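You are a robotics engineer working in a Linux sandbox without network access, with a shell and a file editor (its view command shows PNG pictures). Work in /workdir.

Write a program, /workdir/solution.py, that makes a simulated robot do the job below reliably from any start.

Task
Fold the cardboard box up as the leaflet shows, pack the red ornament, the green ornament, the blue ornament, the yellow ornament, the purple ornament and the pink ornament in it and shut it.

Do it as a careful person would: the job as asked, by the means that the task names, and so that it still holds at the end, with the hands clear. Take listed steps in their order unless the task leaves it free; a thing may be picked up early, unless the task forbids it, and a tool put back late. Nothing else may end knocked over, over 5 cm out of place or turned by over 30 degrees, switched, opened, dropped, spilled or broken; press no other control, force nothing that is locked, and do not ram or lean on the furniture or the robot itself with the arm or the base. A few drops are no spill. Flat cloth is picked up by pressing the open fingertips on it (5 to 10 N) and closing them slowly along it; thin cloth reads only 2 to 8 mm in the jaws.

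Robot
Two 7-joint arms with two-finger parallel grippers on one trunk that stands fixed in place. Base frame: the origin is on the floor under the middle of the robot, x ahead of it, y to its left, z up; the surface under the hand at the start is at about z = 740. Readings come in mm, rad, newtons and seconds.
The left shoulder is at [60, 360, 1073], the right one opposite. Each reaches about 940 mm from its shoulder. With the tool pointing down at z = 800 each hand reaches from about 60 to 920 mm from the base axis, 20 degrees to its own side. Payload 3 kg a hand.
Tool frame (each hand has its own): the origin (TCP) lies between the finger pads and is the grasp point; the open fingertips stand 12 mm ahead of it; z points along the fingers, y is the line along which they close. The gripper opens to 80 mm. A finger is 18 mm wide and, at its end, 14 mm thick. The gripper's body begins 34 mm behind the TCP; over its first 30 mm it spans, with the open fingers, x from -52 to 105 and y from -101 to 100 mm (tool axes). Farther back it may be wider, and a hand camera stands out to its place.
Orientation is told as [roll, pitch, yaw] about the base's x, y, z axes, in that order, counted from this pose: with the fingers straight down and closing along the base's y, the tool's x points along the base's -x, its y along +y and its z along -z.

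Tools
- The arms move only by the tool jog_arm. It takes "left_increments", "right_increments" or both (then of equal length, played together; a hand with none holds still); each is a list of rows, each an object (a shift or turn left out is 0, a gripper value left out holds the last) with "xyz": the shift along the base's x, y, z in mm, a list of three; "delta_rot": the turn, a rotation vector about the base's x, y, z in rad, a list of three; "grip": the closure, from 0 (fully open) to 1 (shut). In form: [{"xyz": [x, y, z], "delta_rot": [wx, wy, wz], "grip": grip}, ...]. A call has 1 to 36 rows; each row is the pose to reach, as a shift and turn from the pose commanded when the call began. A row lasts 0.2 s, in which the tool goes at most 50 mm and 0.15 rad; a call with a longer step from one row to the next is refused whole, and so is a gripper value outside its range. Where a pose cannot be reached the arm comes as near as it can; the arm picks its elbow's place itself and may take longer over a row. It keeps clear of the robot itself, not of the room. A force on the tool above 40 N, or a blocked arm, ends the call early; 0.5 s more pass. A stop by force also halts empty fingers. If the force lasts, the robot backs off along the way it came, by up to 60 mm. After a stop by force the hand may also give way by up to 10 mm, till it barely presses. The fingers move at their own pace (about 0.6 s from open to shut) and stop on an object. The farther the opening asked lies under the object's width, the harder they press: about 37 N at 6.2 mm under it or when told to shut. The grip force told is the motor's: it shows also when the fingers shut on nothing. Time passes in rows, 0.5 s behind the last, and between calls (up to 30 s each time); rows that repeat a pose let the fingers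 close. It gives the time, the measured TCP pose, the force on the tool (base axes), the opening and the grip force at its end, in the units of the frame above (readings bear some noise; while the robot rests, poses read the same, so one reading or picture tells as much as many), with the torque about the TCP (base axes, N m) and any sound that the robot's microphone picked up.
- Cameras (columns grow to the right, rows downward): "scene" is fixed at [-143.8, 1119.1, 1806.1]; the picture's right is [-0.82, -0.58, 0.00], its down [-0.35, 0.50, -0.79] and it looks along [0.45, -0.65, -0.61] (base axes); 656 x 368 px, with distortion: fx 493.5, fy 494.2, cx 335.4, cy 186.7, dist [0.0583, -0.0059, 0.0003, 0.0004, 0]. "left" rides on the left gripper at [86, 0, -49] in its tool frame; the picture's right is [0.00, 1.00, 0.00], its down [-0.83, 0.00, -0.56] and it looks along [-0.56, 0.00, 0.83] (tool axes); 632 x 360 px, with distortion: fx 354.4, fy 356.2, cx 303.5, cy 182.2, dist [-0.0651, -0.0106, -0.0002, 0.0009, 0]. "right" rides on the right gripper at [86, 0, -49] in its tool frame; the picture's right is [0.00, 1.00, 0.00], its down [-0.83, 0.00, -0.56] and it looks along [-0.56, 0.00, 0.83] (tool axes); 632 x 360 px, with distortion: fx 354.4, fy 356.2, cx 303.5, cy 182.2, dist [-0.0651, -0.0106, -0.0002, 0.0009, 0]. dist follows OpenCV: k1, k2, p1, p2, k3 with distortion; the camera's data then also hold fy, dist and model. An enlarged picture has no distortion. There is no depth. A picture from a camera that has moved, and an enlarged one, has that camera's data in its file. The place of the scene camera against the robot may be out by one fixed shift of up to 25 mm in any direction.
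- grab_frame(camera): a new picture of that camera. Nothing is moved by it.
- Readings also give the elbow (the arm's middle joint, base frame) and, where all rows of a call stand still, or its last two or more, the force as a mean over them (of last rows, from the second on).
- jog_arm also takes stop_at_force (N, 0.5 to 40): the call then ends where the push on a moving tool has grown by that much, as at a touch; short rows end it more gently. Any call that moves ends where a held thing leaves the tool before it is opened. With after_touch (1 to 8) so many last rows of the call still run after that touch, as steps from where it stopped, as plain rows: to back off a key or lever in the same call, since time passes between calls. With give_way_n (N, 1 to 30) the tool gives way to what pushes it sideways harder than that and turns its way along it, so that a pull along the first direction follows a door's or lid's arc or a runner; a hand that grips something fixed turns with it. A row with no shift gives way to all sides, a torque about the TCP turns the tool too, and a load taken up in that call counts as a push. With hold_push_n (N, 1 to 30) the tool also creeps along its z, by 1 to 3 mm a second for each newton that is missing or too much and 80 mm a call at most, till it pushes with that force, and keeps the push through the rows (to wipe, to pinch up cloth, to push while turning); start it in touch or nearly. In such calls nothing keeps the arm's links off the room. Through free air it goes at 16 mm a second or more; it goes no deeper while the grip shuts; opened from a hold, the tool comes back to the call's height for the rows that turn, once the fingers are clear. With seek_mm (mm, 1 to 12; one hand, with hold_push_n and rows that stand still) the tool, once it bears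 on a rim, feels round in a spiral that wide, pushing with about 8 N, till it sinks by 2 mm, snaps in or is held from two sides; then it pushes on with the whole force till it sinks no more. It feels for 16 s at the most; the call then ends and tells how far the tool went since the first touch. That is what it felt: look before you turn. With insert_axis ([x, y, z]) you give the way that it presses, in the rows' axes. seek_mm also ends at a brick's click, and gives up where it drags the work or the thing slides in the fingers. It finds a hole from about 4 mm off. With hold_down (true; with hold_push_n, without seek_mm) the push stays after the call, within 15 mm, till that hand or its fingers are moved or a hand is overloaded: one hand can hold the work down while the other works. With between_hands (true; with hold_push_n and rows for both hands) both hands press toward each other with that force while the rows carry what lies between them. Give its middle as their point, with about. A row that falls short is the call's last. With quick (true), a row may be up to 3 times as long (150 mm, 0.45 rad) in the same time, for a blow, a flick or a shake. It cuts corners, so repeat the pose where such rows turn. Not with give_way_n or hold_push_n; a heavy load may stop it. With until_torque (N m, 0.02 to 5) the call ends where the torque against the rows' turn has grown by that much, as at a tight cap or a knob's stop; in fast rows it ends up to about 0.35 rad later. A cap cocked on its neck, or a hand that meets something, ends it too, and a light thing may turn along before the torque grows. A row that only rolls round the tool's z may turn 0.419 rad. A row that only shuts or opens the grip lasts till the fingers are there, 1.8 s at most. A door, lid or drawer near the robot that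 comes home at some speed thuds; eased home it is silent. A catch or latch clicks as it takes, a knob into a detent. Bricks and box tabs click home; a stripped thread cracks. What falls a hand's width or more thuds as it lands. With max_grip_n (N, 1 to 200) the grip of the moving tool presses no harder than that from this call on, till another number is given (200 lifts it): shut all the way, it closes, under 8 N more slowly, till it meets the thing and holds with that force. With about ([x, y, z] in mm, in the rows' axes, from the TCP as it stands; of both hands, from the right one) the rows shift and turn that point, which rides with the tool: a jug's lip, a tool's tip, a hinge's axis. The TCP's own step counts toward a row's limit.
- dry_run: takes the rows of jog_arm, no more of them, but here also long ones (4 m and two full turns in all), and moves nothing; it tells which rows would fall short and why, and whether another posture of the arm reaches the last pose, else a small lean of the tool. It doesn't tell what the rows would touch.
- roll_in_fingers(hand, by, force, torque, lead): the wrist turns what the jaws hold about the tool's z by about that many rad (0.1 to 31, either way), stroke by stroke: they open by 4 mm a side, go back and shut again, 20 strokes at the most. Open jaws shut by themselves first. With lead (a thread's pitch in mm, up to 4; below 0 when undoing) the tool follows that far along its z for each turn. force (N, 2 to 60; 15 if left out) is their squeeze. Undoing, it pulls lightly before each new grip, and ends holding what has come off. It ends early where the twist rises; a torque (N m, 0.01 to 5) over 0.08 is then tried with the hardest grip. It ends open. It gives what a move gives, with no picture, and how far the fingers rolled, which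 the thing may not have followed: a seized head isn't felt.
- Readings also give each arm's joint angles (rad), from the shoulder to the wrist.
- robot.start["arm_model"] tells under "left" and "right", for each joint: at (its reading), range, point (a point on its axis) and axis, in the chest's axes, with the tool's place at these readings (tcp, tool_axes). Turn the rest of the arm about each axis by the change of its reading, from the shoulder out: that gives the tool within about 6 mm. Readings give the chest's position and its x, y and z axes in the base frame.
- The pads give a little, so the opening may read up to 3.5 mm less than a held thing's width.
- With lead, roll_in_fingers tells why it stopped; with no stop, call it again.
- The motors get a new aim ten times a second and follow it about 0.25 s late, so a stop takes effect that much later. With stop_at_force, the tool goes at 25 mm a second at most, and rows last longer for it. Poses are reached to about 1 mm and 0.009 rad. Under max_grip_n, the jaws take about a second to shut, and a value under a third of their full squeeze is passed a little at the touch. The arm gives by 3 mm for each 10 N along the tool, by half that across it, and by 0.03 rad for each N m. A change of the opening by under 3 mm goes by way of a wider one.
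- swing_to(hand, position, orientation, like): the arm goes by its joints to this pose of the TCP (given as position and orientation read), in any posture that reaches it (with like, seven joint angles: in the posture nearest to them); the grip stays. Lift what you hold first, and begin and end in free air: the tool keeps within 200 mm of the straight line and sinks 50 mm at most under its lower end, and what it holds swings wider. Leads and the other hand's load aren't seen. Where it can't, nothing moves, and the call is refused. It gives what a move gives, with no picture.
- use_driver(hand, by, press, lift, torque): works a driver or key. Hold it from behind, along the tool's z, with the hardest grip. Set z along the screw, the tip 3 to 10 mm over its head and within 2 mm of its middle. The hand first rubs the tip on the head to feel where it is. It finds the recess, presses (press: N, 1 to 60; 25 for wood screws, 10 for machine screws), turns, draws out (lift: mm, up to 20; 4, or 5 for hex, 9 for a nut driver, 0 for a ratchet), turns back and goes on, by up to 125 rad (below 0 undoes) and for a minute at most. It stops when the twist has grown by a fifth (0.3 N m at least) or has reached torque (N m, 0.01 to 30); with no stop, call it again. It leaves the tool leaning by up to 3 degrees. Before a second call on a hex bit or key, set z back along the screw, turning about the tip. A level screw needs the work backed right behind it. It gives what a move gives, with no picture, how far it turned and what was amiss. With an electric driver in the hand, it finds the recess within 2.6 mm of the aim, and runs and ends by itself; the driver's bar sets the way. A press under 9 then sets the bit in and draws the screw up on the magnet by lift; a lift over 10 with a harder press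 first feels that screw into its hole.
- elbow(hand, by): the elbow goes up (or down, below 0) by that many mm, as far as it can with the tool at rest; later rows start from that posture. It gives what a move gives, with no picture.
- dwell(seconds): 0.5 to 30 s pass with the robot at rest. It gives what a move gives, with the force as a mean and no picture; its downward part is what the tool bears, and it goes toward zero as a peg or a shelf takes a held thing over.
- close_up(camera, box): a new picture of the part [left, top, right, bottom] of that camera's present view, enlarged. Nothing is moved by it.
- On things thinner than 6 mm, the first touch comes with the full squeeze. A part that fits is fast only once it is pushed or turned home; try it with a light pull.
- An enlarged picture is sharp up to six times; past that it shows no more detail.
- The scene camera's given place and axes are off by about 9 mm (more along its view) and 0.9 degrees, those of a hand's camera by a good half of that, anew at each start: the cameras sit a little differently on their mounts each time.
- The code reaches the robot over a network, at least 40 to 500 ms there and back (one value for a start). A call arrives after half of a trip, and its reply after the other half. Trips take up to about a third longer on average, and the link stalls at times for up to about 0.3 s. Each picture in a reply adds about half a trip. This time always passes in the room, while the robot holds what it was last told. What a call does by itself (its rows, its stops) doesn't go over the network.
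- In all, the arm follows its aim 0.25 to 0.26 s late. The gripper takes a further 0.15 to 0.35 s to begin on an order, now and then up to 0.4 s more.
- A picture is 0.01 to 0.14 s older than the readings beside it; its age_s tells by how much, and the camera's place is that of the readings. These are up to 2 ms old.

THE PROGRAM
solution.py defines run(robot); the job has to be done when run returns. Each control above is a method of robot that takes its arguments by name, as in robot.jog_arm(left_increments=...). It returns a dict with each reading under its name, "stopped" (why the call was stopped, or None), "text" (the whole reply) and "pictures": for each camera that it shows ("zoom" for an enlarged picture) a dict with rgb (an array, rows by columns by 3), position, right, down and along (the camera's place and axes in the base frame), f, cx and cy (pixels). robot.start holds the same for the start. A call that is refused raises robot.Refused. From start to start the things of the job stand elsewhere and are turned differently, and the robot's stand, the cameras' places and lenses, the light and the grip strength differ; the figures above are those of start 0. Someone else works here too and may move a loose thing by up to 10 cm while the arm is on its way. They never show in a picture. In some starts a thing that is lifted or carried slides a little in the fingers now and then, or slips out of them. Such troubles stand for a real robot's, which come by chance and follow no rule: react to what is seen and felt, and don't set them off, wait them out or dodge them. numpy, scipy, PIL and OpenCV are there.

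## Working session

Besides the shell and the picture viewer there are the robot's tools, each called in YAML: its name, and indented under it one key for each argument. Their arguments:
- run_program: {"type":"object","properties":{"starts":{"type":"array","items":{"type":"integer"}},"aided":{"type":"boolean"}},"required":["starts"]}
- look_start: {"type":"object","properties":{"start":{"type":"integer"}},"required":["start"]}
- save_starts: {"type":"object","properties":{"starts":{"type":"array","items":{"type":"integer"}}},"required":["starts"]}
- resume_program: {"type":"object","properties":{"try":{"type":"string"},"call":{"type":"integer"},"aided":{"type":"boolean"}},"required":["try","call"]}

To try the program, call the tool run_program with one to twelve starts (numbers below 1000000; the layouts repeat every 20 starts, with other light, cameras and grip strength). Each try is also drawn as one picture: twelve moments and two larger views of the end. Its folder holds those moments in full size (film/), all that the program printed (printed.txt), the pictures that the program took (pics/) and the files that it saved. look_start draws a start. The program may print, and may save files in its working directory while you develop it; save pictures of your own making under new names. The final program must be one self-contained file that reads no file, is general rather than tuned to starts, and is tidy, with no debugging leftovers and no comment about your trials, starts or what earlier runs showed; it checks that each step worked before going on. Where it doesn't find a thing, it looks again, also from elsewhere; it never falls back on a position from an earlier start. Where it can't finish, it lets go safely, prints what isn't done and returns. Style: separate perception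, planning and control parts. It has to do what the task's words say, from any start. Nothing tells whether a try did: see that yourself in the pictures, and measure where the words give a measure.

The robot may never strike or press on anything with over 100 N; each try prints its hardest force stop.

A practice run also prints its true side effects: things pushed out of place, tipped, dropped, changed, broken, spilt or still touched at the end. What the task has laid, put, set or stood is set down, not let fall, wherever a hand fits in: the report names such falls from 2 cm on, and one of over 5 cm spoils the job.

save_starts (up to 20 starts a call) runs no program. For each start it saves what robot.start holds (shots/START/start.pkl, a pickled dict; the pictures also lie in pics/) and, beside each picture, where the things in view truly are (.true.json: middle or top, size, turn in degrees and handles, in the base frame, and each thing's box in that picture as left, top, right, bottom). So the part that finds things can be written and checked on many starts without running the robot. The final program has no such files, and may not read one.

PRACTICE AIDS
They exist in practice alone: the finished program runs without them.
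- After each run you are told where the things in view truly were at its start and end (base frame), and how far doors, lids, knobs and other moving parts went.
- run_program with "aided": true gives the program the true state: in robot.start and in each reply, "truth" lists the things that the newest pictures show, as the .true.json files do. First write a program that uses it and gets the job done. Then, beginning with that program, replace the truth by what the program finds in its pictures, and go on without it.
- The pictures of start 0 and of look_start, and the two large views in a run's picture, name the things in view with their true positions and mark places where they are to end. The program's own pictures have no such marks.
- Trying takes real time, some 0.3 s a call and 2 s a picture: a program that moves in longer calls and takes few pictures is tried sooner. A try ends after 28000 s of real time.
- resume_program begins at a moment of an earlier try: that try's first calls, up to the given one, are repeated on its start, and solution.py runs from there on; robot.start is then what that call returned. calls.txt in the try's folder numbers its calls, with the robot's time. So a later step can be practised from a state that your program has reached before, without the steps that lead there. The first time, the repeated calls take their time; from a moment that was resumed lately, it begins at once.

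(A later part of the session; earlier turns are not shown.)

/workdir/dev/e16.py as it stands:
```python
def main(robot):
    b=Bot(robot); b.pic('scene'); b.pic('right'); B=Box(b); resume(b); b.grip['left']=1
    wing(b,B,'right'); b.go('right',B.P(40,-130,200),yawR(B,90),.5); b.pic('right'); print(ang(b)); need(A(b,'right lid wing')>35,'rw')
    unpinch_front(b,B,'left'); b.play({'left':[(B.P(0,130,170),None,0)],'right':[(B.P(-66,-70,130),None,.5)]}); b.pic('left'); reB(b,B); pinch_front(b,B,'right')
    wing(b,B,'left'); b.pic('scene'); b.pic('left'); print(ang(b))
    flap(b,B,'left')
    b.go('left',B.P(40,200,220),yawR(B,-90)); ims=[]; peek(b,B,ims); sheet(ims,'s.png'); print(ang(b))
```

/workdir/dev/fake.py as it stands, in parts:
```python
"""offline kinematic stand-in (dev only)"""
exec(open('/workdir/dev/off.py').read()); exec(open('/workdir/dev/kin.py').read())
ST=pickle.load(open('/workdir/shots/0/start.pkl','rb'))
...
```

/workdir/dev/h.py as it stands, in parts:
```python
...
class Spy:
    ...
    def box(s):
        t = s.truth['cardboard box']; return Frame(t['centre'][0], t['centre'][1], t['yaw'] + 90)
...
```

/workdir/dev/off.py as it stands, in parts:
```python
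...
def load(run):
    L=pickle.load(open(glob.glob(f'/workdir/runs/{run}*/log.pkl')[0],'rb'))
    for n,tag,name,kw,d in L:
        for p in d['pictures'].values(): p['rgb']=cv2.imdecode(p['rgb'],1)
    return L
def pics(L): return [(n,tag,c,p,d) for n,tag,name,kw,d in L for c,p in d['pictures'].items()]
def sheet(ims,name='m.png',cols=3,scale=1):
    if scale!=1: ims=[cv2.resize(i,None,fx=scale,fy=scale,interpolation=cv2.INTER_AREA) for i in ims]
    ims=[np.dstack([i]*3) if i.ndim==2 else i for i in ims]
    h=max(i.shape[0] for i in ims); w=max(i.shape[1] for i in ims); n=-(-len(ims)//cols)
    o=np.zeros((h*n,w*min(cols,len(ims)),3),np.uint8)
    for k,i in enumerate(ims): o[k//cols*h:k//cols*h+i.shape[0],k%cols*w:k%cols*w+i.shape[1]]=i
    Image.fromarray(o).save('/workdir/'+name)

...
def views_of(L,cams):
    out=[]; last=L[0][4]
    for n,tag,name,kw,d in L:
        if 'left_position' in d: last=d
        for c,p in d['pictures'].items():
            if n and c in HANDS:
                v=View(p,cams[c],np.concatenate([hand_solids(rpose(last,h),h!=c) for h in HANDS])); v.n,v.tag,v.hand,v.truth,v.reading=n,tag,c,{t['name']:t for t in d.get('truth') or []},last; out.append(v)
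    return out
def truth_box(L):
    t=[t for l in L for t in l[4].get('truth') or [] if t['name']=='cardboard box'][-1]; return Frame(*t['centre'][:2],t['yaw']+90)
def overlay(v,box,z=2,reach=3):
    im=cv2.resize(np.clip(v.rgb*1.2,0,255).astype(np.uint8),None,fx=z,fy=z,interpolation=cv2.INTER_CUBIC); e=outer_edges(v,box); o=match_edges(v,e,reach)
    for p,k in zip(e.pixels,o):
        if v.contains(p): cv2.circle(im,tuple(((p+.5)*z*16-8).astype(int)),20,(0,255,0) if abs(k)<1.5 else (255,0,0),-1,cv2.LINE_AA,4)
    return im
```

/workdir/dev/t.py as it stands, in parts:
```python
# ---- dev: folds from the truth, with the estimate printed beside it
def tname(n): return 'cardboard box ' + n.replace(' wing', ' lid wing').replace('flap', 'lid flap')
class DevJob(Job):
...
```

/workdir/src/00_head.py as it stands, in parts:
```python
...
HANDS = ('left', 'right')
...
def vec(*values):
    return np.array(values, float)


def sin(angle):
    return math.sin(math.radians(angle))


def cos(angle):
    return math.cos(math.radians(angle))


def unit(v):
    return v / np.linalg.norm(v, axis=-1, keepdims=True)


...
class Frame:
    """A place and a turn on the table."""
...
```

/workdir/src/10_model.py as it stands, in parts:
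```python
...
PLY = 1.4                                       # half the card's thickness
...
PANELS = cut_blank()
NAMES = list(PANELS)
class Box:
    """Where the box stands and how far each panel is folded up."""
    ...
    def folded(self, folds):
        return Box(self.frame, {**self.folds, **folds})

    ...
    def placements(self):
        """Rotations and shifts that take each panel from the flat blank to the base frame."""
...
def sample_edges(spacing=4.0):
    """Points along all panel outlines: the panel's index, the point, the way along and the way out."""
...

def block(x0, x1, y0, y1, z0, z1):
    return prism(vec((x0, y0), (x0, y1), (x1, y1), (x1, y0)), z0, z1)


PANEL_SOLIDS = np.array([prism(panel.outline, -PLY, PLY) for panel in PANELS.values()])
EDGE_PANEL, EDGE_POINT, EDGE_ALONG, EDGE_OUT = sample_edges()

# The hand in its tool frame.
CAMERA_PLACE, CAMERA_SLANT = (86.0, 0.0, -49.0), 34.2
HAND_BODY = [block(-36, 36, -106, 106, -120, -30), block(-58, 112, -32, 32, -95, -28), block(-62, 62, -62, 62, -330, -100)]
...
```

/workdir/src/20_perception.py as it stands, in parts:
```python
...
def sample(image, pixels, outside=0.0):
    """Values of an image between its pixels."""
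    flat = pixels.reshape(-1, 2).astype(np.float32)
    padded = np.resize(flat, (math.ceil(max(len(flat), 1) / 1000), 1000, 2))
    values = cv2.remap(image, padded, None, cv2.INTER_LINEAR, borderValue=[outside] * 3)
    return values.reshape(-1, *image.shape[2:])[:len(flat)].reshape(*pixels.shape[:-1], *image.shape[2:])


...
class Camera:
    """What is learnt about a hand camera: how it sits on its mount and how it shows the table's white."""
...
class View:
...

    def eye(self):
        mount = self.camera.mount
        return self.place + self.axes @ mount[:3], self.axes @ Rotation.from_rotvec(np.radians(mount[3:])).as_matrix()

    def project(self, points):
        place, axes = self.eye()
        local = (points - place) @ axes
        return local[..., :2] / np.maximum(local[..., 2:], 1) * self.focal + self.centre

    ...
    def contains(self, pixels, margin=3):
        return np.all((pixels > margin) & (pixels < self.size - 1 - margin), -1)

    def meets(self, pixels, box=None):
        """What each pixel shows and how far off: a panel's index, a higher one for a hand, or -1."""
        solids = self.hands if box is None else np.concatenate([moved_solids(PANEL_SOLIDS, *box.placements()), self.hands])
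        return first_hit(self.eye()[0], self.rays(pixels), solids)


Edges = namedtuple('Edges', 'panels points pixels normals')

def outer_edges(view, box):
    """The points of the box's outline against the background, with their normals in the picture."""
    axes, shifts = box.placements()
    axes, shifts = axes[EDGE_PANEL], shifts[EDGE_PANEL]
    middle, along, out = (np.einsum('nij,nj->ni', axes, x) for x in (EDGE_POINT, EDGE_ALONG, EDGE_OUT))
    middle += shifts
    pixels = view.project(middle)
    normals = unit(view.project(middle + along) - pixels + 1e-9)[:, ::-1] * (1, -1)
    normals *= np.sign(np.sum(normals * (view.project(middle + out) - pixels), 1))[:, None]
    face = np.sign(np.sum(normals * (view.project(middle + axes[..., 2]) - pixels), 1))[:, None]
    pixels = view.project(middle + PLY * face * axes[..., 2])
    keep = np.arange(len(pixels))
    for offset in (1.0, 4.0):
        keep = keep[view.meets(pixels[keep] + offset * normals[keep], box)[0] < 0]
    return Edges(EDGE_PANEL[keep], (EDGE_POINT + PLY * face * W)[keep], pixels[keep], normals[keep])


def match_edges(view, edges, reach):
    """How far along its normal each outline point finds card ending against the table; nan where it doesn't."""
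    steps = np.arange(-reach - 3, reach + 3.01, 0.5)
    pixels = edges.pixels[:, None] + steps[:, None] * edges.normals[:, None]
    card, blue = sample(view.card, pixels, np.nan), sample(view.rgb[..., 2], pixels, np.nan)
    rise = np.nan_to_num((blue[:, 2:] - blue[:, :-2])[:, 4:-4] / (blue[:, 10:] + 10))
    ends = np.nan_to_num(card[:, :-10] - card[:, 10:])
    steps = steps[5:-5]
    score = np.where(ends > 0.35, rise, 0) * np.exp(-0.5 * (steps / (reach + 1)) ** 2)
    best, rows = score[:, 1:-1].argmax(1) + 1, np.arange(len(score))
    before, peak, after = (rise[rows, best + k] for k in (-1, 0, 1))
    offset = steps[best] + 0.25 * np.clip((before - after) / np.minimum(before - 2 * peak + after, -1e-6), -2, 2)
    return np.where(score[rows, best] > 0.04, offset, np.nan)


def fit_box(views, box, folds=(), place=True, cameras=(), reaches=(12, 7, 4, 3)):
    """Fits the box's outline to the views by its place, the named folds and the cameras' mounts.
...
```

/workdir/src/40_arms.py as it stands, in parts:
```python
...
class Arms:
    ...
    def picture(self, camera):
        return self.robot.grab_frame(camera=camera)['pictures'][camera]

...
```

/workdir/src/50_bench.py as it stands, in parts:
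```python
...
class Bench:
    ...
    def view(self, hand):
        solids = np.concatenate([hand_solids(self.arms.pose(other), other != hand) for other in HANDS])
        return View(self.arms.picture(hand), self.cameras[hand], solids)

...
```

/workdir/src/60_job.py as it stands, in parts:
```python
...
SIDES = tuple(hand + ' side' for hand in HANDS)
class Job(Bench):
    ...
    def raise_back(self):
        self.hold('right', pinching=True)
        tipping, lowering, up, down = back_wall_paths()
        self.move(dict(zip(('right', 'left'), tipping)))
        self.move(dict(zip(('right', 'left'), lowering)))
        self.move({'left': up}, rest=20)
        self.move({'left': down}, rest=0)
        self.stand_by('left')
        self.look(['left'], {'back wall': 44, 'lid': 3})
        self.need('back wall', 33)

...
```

View /workdir/runs/065_start2/film.png

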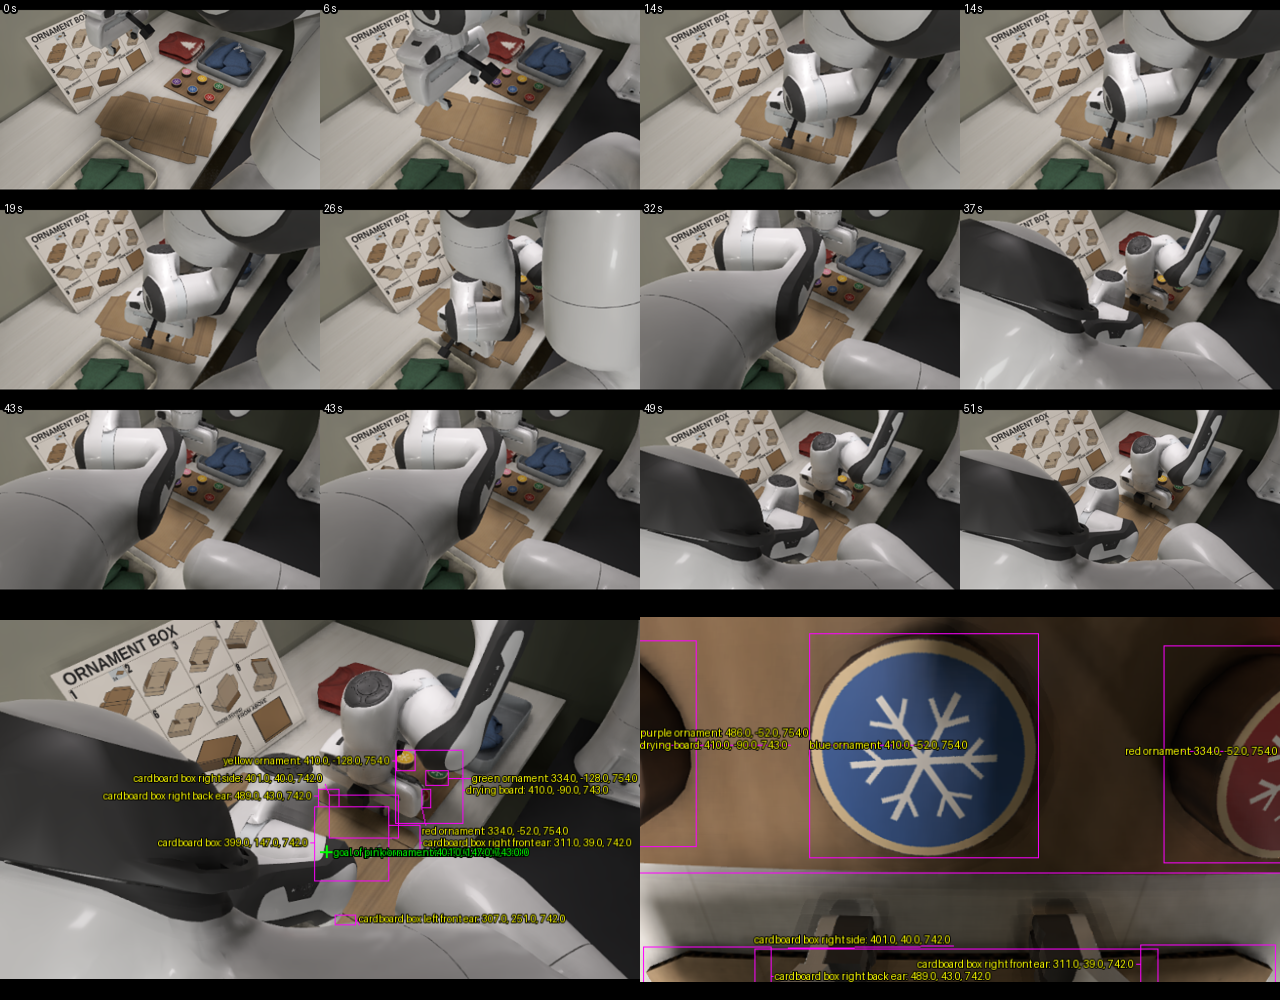

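```bash
cd /workdir && python3 - <<'E'
exec(open('/workdir/dev/off.py').read())
L=load('065_start5')
for n,tag,name,kw,d in L:
    if n>150:
        T={t['name'][14:]:t['now'] for t in d.get('truth') or [] if 'now' in t}
        print(n,tag[13:],name[:5],{k:v for k,v in T.items() if k in('lid flap','lid','back wall','right lid wing')},d.get('right_wrist_force'))
P=pics(L); print([(n,tag,c) for n,tag,c,p,d in P])
sheet([cv2.putText(p['rgb'].copy(),'%d %s %s'%(n,tag,c),(5,25),0,.8,(255,0,0),2) for n,tag,c,p,d in P if n>28][:40],cols=5,scale=.5)
E
```

```text
151 left left wing jog_a {'lid': 4.4, 'lid flap': 0.0} [0.1, 0.3, 3.5]
152 left left wing jog_a {'lid': 4.7, 'lid flap': 0.0} [-0.2, -1.1, 4.2]
153 left left wing jog_a {} [0.4, -0.9, 3.3]
154 left left wing jog_a {} [-0.6, -1.1, 3.8]
155 left left wing swing {} [0.8, 1.2, 1.8]
156 left left wing grab_ {} None
157 left flap jog_a {'lid flap': -0.3, 'lid': 9.6} [-4.0, -2.1, 2.9]
158 left flap jog_a {'lid flap': 106.0, 'lid': 3.9} [1.6, -0.1, 1.7]
159 left flap jog_a {'lid flap': 54.5} [-0.7, -0.5, 3.3]
160 left flap jog_a {} [1.0, -1.0, 0.0]
161 left flap swing {} [0.8, 0.1, 1.6]
162 left flap grab_ {} None
163 right right wing jog_a {} [-0.3, 0.7, -0.3]
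164 right right wing jog_a {} [-0.7, -0.6, 0.4]
165 right right wing jog_a {'right lid wing': 0.2, 'lid flap': 54.5, 'lid': 2.4} [-0.1, 0.1, 0.0]
166 right right wing swing {'right lid wing': 0.2, 'lid flap': 54.5, 'lid': 2.4} [0.0, 0.3, -0.8]
167 right right wing grab_ {'right lid wing': 0.2, 'lid flap': 54.5, 'lid': 2.4} None
168 right right wing grab_ {'right lid wing': 0.2, 'lid flap': 54.5, 'lid': 2.4} None
169 right right wing jog_a {} [-0.2, -1.0, -1.2]
170 right right wing grab_ {} None
171 right right wing jog_a {} [0.3, 0.3, 0.4]
172 right right wing jog_a {} [0.7, -0.5, -0.8]
173 right right wing jog_a {} [-0.4, -0.4, 0.7]
174 right right wing jog_a {'right lid wing': -0.2, 'lid': 3.8, 'lid flap': 54.4} [0.6, 0.6, 0.9]
175 right right wing jog_a {'right lid wing': 99.5, 'lid': 3.8, 'lid flap': 36.5} [1.8, -2.6, 2.5]
176 right right wing jog_a {'right lid wing': 50.9} [-0.6, -0.4, -0.8]
177 right right wing jog_a {} [0.2, -1.1, -1.0]
178 right right wing swing {} [0.8, 0.5, 0.6]
179 right right wing grab_ {} None
[(0, '', 'scene'), (0, '', 'right'), (0, '', 'left'), (2, 'survey', 'left'), (4, 'survey', 'left'), (5, 'survey', 'right'), (7, 'survey', 'left'), (8, 'survey', 'right'), (10, 'square_up', 'left'), (11, 'square_up', 'right'), (17, 'square_up', 'left'), (18, 'square_up', 'right'), (20, 'square_up', 'left'), (21, 'square_up', 'right'), (27, 'square_up', 'left'), (28, 'square_up', 'right'), (30, 'lift_sides', 'left'), (31, 'lift_sides', 'right'), (38, 'lift_sides', 'left'), (39, 'lift_sides', 'right'), (41, 'crease_sides', 'left'), (42, 'crease_sides', 'right'), (49, 'crease_sides', 'left'), (50, 'crease_sides', 'right'), (52, 'fold_ear left -1', 'right'), (63, 'fold_ear left -1', 'left'), (67, 'fold_ear right -1', 'left'), (68, 'fold_ear right -1', 'right'),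 (70, 'fold_ear right -1', 'left'), (81, 'fold_ear right -1', 'right'), (94, 'lift_front', 'right'), (99, 'roll_front', 'left'), (110, 'roll_front', 'left'), (111, 'roll_front', 'right'), (113, 'draw_near', 'left'), (120, 'draw_near', 'right'), (126, 'fold_ear right 1', 'right'), (131, 'fold_ear left 1', 'left'), (132, 'fold_ear left 1', 'right'), (134, 'fold_ear left 1', 'right'), (143, 'fold_ear left 1', 'left'), (150, 'raise_back', 'left'), (156, 'bend_by_grip left left wing', 'left'), (162, 'bend_by_grip left flap', 'left'), (167, 'bend_by_grip right right wing', 'left'), (168, 'bend_by_grip right right wing', 'right'), (170, 'bend_by_grip right right wing', 'left'), (179, 'bend_by_grip right right wing', 'right')]
```

View /workdir/m.png

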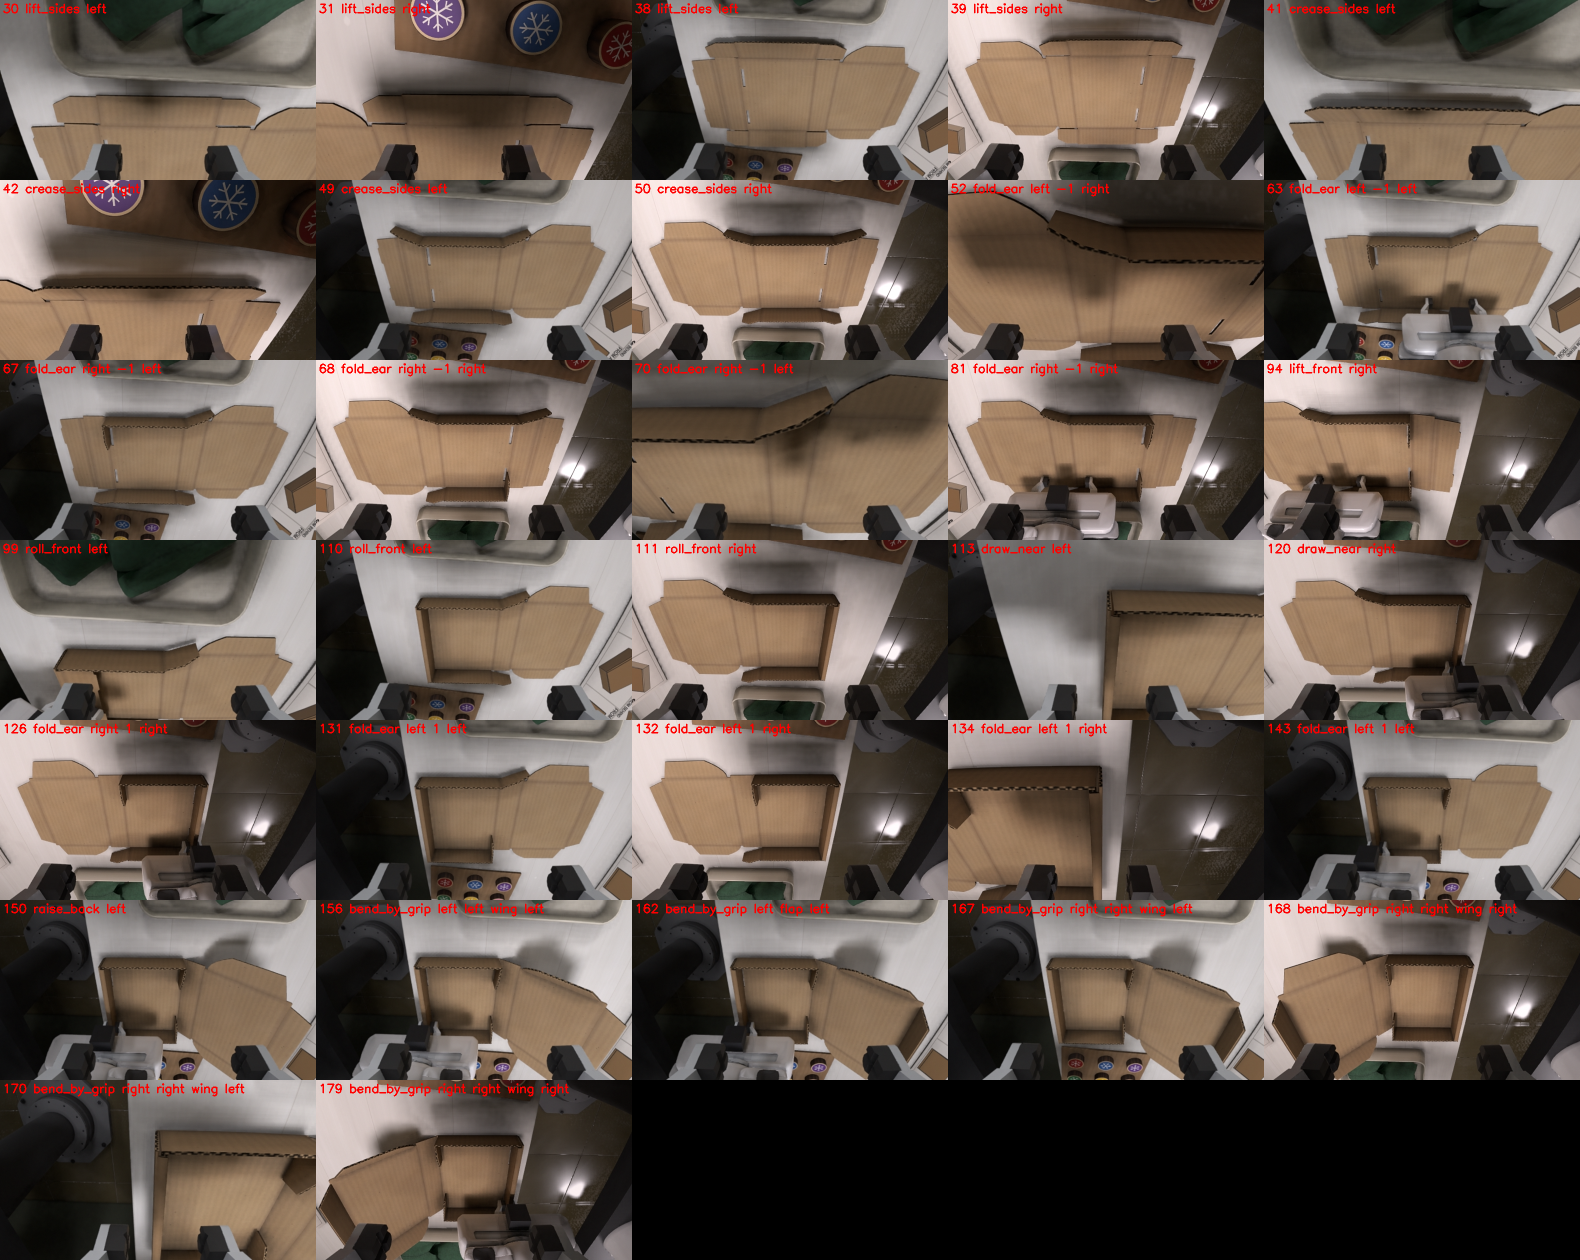

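```bash
cd /workdir && python3 - <<'E'
exec(open('/workdir/dev/off.py').read())
L=load('065_start5'); cams={h:Camera() for h in HANDS}; Vs={v.n:v for v in views_of(L,cams)}
ims=[]
for n in (67,168):
    v=Vs[n]; d=cv2.morphologyEx(v.light,cv2.MORPH_BLACKHAT,cv2.getStructuringElement(cv2.MORPH_ELLIPSE,(9,9)))
    for im in (np.clip(v.rgb*1.3,0,255).astype(np.uint8),np.clip(cv2.GaussianBlur(d,(0,0),1)*500,0,255).astype(np.uint8),(v.card*255).astype(np.uint8)):
        ims.append(im[50:330,40:600])
sheet(ims,cols=3)
E
```

```text
(no output)
```

View /workdir/m.png

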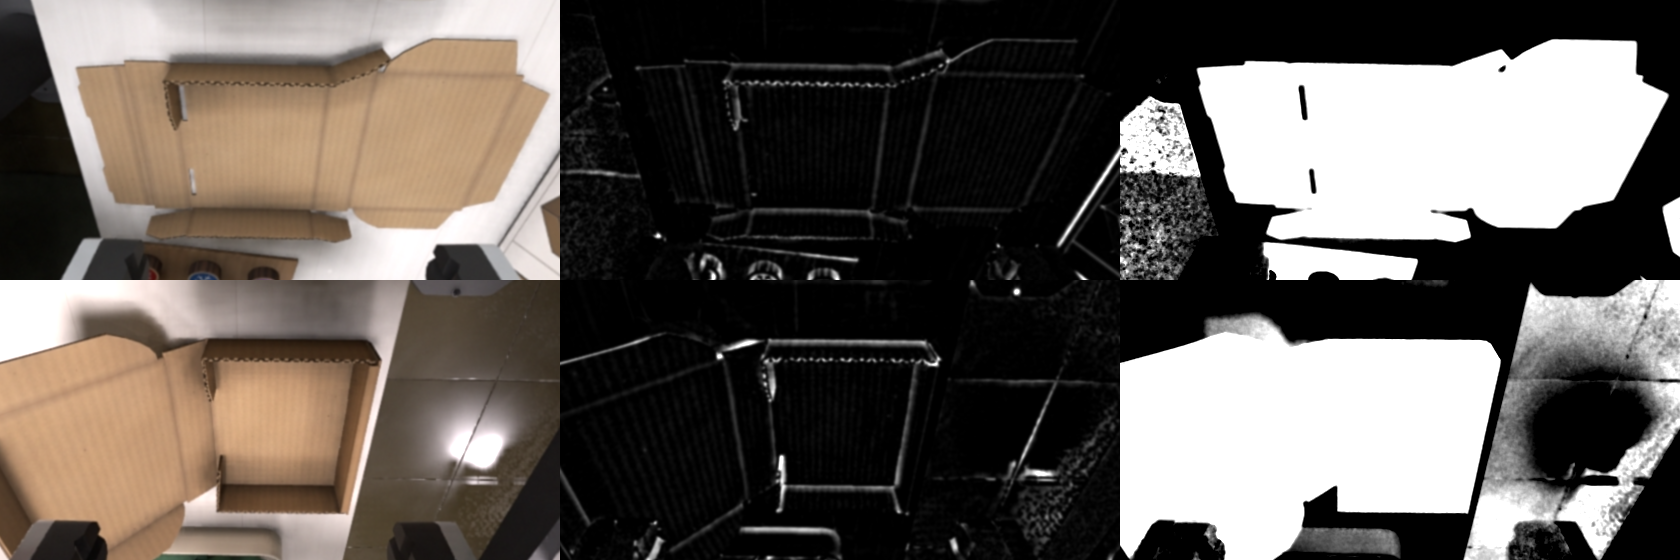

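```bash
cd /workdir && python3 - <<'E'
s=open('src/10_model.py').read()
s=s.replace('''def block(x0''','''def hanging_on(name):
    """The indices of a panel and of all that it carries."""
    return [NAMES.index(name)] + [k for child in NAMES if PANELS[child].parent == name for k in hanging_on(child)]


def block(x0''')
s=s.replace('''EDGE_PANEL, EDGE_POINT, EDGE_ALONG, EDGE_OUT = sample_edges()
''','''EDGE_PANEL, EDGE_POINT, EDGE_ALONG, EDGE_OUT = sample_edges()
EDGE_IS_CUT = np.all([(EDGE_PANEL == k) | np.any((EDGE_POINT + 0.45 * EDGE_OUT) @ solid[:, :3].T > solid[:, 3] + 0.3, 1)
                      for k, solid in enumerate(PANEL_SOLIDS)], 0)
''')
open('src/10_model.py','w').write(s)
s=open('src/20_perception.py').read()
s=s.replace('''
    def eye(self):''','''        ridges = cv2.morphologyEx(self.light, cv2.MORPH_BLACKHAT, cv2.getStructuringElement(cv2.MORPH_ELLIPSE, (9, 9)))
        self.ridges = cv2.GaussianBlur(ridges, (0, 0), 1)

    def eye(self):''')
a=s.index('def outer_edges'); b=s.index('def match_edges')
s=s[:a]+'''def projected_edges(view, box, chosen):
    """The chosen outline points in a picture: the middle of the card's edge, how squarely the camera
    sees that edge, and the Edges at its outer rim."""
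    panels = EDGE_PANEL[chosen]
    axes, shifts = (x[panels] for x in box.placements())
    middle, along, out = (np.einsum('nij,nj->ni', axes, x[chosen]) for x in (EDGE_POINT, EDGE_ALONG, EDGE_OUT))
    middle += shifts
    pixels = view.project(middle)
    normals = unit(view.project(middle + along) - pixels + 1e-9)[:, ::-1] * (1, -1)
    normals *= np.sign(np.sum(normals * (view.project(middle + out) - pixels), 1))[:, None]
    face = np.sign(np.sum(normals * (view.project(middle + axes[..., 2]) - pixels), 1))[:, None]
    rim = Edges(panels, EDGE_POINT[chosen] + PLY * face * W, view.project(middle + PLY * face * axes[..., 2]), normals)
    return middle, np.sum(out * unit(view.eye()[0] - middle), 1), rim


def outer_edges(view, box):
    """The points of the box's outline against the background, with their normals in the picture."""
    edges = projected_edges(view, box, slice(None))[2]
    for offset in (1.0, 4.0):
        free = view.meets(edges.pixels + offset * edges.normals, box)[0] < 0
        edges = Edges(*[x[free] for x in edges])
    return edges


'''+s[b:]
s+='''

def edge_evidence(view, box, chosen):
    """How well the picture bears out the chosen cut edges: as dark lines, or as card ending against the table."""
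    middle, facing, rim = projected_edges(view, box, chosen)
    pixels = view.project(middle)
    shown = view.contains(pixels) & (view.meets(pixels, box)[1] > np.linalg.norm(middle - view.eye()[0], axis=1) - 6)
    inner, outer = (rim.pixels + side * 1.5 * rim.normals for side in (-1, 1))
    alone = view.meets(outer + rim.normals, box)[0] < 0
    dark = np.minimum(sample(view.ridges, pixels) / 0.25, 1.5) * np.clip(facing * 2, 0, 1)
    step = sample(view.light, outer) - sample(view.light, inner)
    ends = sample(view.card, inner - rim.normals) * (1 - sample(view.card, outer + rim.normals))
    seen = np.where(alone, ends * np.minimum(step / 0.3, 1.5), dark + np.minimum(np.abs(step), 0.3))
    return np.sum(shown * (seen - 0.25))


def measure_fold(views, box, name, angles):
    """Of the given angles and those between, the one at which the panel fits the views best."""
    chosen = EDGE_IS_CUT & np.isin(EDGE_PANEL, hanging_on(name))

    def best(candidates):
        return max(candidates, key=lambda a: sum(edge_evidence(view, box.folded({name: a}), chosen) for view in views))

    return best(best(angles) + np.arange(-2.0, 2.1))
'''
open('src/20_perception.py','w').write(s)
E
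cat > dev/chk.py <<'E'
"""offline check of fold estimates against the truth"""
exec(open('/workdir/dev/off.py').read())
def tname(n): return 'cardboard box ' + n.replace(' wing', ' lid wing').replace('flap', 'lid flap')
def states(L):
    S={}; T={}
    for n,tag,name,kw,d in L:
        for t in d.get('truth') or []: T[t['name']]=t
        if 'cardboard box' in T:
            t=T['cardboard box']; S[n]=Box(Frame(*t['centre'][:2],t['yaw']+90),{k:T[tname(k)]['now'] for k in NAMES if tname(k) in T})
    return S
def prepare(run):
    L=load(run); cams={h:Camera() for h in HANDS}; Vs=views_of(L,cams); S=states(L)
    fit_box(Vs[:5],S[Vs[4].n],cameras=list(cams.values()))
    return L,{v.n:v for v in Vs},S
E
python3 - <<'E'
exec(open('/workdir/dev/chk.py').read())
print(EDGE_IS_CUT.mean(),{n:int((EDGE_IS_CUT&(EDGE_PANEL==k)).sum()) for k,n in enumerate(NAMES)})
L,Vs,S=prepare('065_start5')
for ns,folds in (((38,39),SIDES),((49,50),SIDES+('left front ear','right front ear','left back ear','right back ear')),((63,),('left side','left front ear')),((81,),('right side','right front ear')),((94,),('front wall',)),((126,),('right back ear',)),((143,),('left back ear',)),((150,),('back wall','lid')),((156,),('left wing','back wall')),((162,),('flap',)),((167,168),('back wall','flap','left wing','right wing')),((179,),('right wing','flap'))):
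    views=[Vs[n] for n in ns]; box,f=fit_box(views,S[ns[-1]]); t=time.time()
    print(ns,[(n,round(box.folds[n]),int(measure_fold(views,box,n,np.arange(-40,130,3.)))) for n in folds],round(time.time()-t,1))
E
```

```text
0.32823813354786807 {'base': 4, 'front wall': 20, 'wall top': 2, 'inner wall': 40, 'back wall': 20, 'lid': 8, 'flap': 48, 'left side': 35, 'left front ear': 29, 'left back ear': 27, 'left tab': 7, 'left wing': 35, 'right side': 35, 'right front ear': 29, 'right back ear': 27, 'right tab': 7, 'right wing': 35}
(38, 39) [('left side', 28, 22), ('right side', 30, 17)] 0.3
(49, 50) [('left side', 88, 89), ('right side', 87, 86), ('left front ear', -21, -21), ('right front ear', -16, -15), ('left back ear', -22, -21), ('right back ear', -16, -16)] 0.8
(63,) [('left side', 88, 89), ('left front ear', 91, -3)] 0.1
(81,) [('right side', 87, 87), ('right front ear', 92, -3)] 0.1
(94,) [('front wall', 16, 13)] 0.1
(126,) [('right back ear', 93, -1)] 0.1
(143,) [('left back ear', 94, 0)] 0.1
(150,) [('back wall', 0, 36), ('lid', 12, 120)] 0.1
(156,) [('left wing', 51, 104), ('back wall', 0, 42)] 0.1
(162,) [('flap', 54, -42)] 0.1
(167, 168) [('back wall', 0, 43), ('flap', 54, -42), ('left wing', 51, 106), ('right wing', 0, 67)] 0.5
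(179,) [('right wing', 51, 107), ('flap', 36, -42)] 0.1
```

```bash
cd /workdir && python3 - <<'E'
exec(open('/workdir/dev/chk.py').read())
L,Vs,S=prepare('065_start5')
ims=[]
for n in (38,94,162,179):
    b=S[n]
    if n>149: b=b.folded({'back wall':43.9,'lid':2.4})
    box,f=fit_box([Vs[n]],b); ims.append(overlay(Vs[n],box,z=1.3))
sheet(ims,cols=2)
E
```

```text
(no output)
```

View /workdir/m.png

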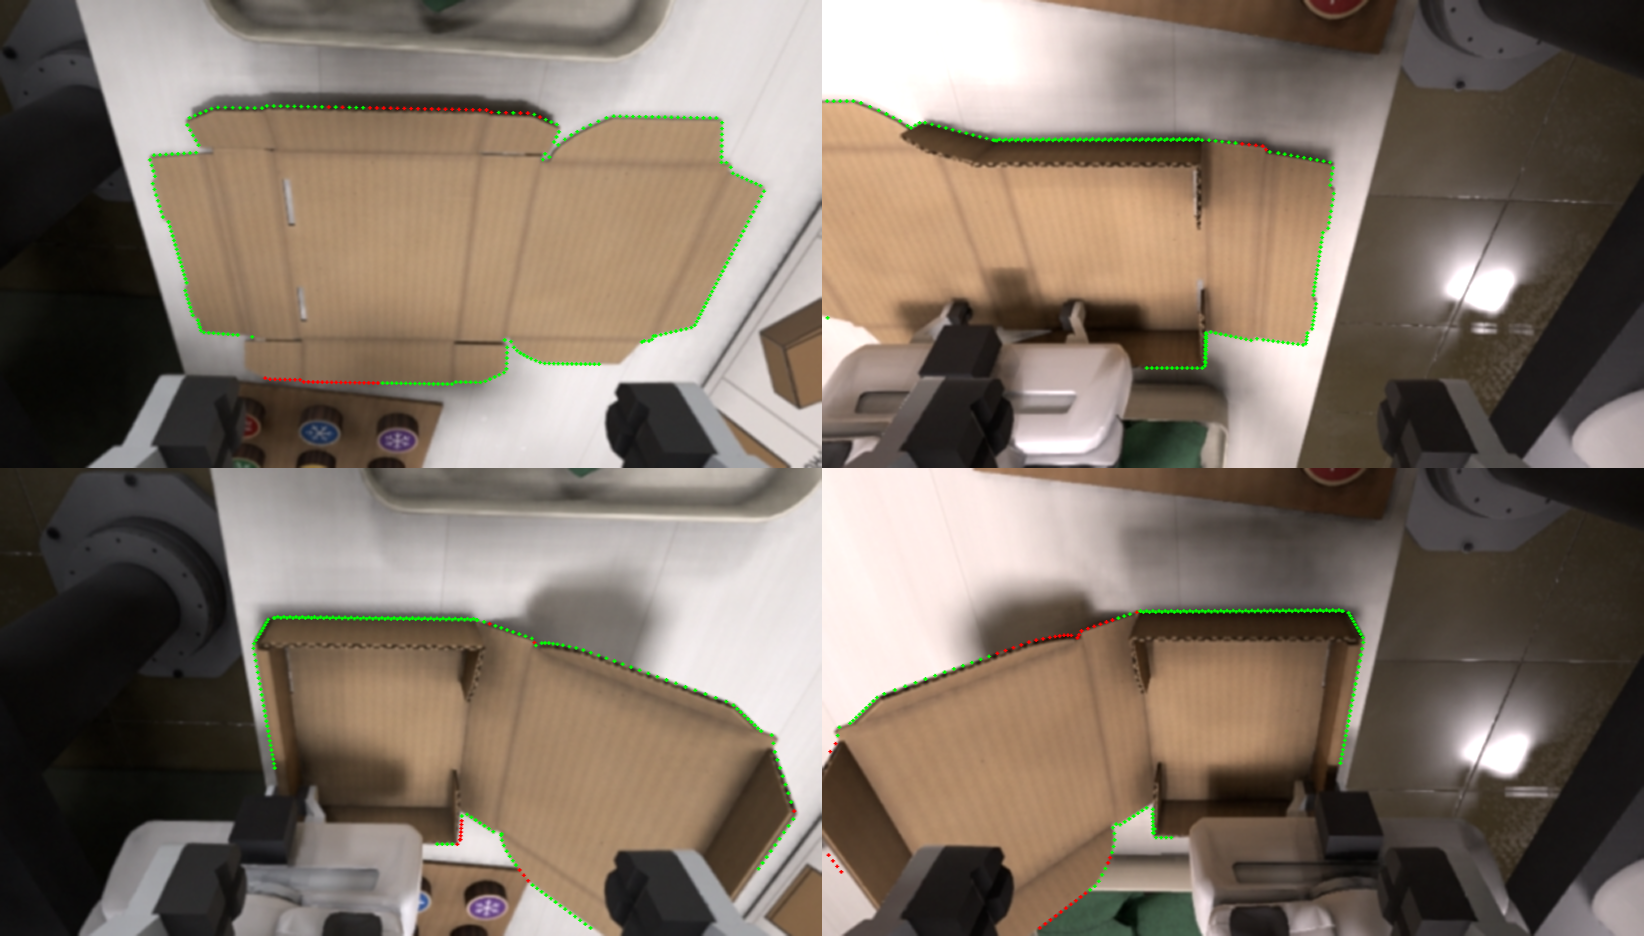

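```bash
cd /workdir && python3 - <<'E'
s=open('src/20_perception.py').read()
a=s.index('def edge_evidence')
s=s[:a]+'''def edge_evidence(view, box, chosen):
    """How well the picture bears out the chosen edges: as card ending against the table, or as dark cut lines."""
    middle, facing, rim = projected_edges(view, box, chosen)
    pixels = view.project(middle)
    shown = view.contains(pixels) & (view.meets(pixels, box)[1] > np.linalg.norm(middle - view.eye()[0], axis=1) - 6)
    inner, outer = (rim.pixels + side * 2 * rim.normals for side in (-1, 1))
    alone = view.meets(outer, box)[0] < 0
    dark = np.minimum(sample(view.ridges, pixels) / 0.2, 1.5) * np.clip(facing * 2, 0, 1)
    step = np.minimum(np.abs(sample(view.light, outer) - sample(view.light, inner)) / 0.5, 1)
    card = sample(view.card, inner)
    seen = np.where(alone, np.maximum(card - sample(view.card, outer), 0) * (1 + step) / 2, step / 2)
    return np.sum(shown * (alone | EDGE_IS_CUT[chosen]) * (np.maximum(seen, dark) + card - 1.3))


def measure_fold(views, box, name, angles):
    """Of the given angles and those between, the one at which the panel fits the views best."""
    def best(candidates):
        return max(candidates, key=lambda a: sum(edge_evidence(view, box.folded({name: a}), slice(None)) for view in views))

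    return best(best(angles) + np.arange(-2.0, 2.1))
'''
open('src/20_perception.py','w').write(s)
E
cat > /tmp/b.py <<'E'
exec(open('/workdir/dev/chk.py').read())
L,Vs,S=prepare('065_start5')
for ns,folds in (((27,28),SIDES+('front wall',)),((38,39),SIDES),((49,50),SIDES+('left front ear','right front ear','left back ear','right back ear')),((63,),('left side','left front ear','left back ear')),((81,),('right side','right front ear','front wall')),((94,),('front wall',)),((126,),('right back ear',)),((143,),('left back ear','back wall')),((150,),('back wall','lid','left wing','flap')),((156,),('left wing','back wall')),((162,),('flap',)),((167,168),('back wall','flap','left wing','right wing')),((179,),('right wing','flap'))):
    views=[Vs[n] for n in ns]; b=S[ns[-1]]
    if ns[0]>149: b=b.folded({'back wall':43.9,'lid':2.4})
    if ns[0]==150: b=b.folded({'left wing':0})
    if ns[0]==179: b=b.folded({'flap':52})
    box,f=fit_box(views,b); t=time.time()
    print(ns,[(n,round(box.folds[n]),int(measure_fold(views,box,n,np.arange(-40 if 'ear' in n else -3,115,3.)))) for n in folds],round(time.time()-t,1))
E
python3 /tmp/b.py
```

```text
(27, 28) [('left side', 0, 0), ('right side', 0, -1), ('front wall', 0, -1)] 0.8
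(38, 39) [('left side', 28, 26), ('right side', 30, 29)] 0.5
(49, 50) [('left side', 88, 89), ('right side', 87, 87), ('left front ear', -21, -21), ('right front ear', -16, -15), ('left back ear', -22, -21), ('right back ear', -16, -16)] 2.0
(63,) [('left side', 88, 89), ('left front ear', 91, 91), ('left back ear', -22, -21)] 0.5
(81,) [('right side', 87, 87), ('right front ear', 92, 91), ('front wall', 0, -1)] 0.5
(94,) [('front wall', 16, 15)] 0.1
(126,) [('right back ear', 93, 98)] 0.2
(143,) [('left back ear', 94, 96), ('back wall', 0, 0)] 0.3
(150,) [('back wall', 44, 44), ('lid', 2, 2), ('left wing', 0, 3), ('flap', 0, -4)] 0.5
(156,) [('left wing', 51, 52), ('back wall', 44, 44)] 0.3
(162,) [('flap', 54, 55)] 0.1
(167, 168) [('back wall', 44, 43), ('flap', 54, 56), ('left wing', 51, 50), ('right wing', 0, -3)] 1.0
(179,) [('right wing', 51, 51), ('flap', 52, 89)] 0.3
```

```bash
cd /workdir && python3 - <<'E'
exec(open('/workdir/dev/chk.py').read())
C={}; ims=[]
for k in range(10):
    L,Vs,S=prepare('061_start%d'%k); T={t['name']:t for l in L for t in l[4].get('truth') or []}
    for v in Vs.values():
        if v.hand!='right' and v.tag!='overview': continue
        if k in (1,6) and v.tag in('survey','watch2'): ims.append(np.clip(v.rgb,0,255).astype(np.uint8))
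        for n,t in T.items():
            if 'ornament' in n or n=='drying board':
                a=np.linspace(0,6.28,60); R=16.5 if 'orn' in n else 36
                c=vec(*t['centre'][:2],762 if 'orn' in n else 746); P=c+R*np.c_[np.cos(a),np.sin(a),0*a]; px=v.project(P)
                if v.contains(px).all() and (v.meets(px)[0]<0).all():
                    l=sample(v.logs,px); m=np.median(l,0); C.setdefault(n,[]).append((m[0]-m[2],m[1]-(m[0]+m[2])/2,m.mean()))
for n,c in C.items(): c=np.array(c); print(n,len(c),'R-B',np.percentile(c[:,0],[0,50,100]),'G',np.percentile(c[:,1],[0,50,100]),'L',np.percentile(c[:,2],[0,50,100]))
print({n:(t['size'],t.get('foot_top_z')) for n,t in T.items() if 'size' in t and 'orn' not in n})
sheet(ims,cols=2)
E
```

```text
red ornament 19 R-B [0.68 0.77 0.92] G [-0.37 -0.28 -0.2 ] L [3.86 4.41 4.62]
green ornament 19 R-B [-0.06  0.03  0.1 ] G [0.25 0.31 0.46] L [3.46 4.35 4.55]
blue ornament 20 R-B [-0.57 -0.45 -0.33] G [-0.07 -0.05 -0.02] L [4.19 4.62 4.77]
yellow ornament 20 R-B [0.85 0.94 1.21] G [0.24 0.28 0.38] L [4.09 4.76 4.98]
purple ornament 21 R-B [-0.17 -0.08 -0.02] G [-0.35 -0.28 -0.22] L [4.11 4.6  4.87]
pink ornament 20 R-B [0.26 0.28 0.3 ] G [-0.23 -0.2  -0.19] L [4.73 4.95 5.29]
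drying board 20 R-B [0.4  0.44 0.49] G [0.03 0.04 0.07] L [4.03 4.5  4.71]
{'cardboard box': ([173.0, 138.0, 3.0], [740.0, 743.0]), 'cardboard box inside': ([146.0, 101.0], None), 'folded red t-shirt': ([180.0, 199.0, 20.0], [737.0, 762.0]), 'grey tray': ([245.0, 228.0, 40.0], [740.0, 780.0]), 'drying board': ([150.0, 230.0, 6.0], [740.0, 746.0]), 'cream tray': ([245.0, 228.0, 40.0], [740.0, 780.0])}
```

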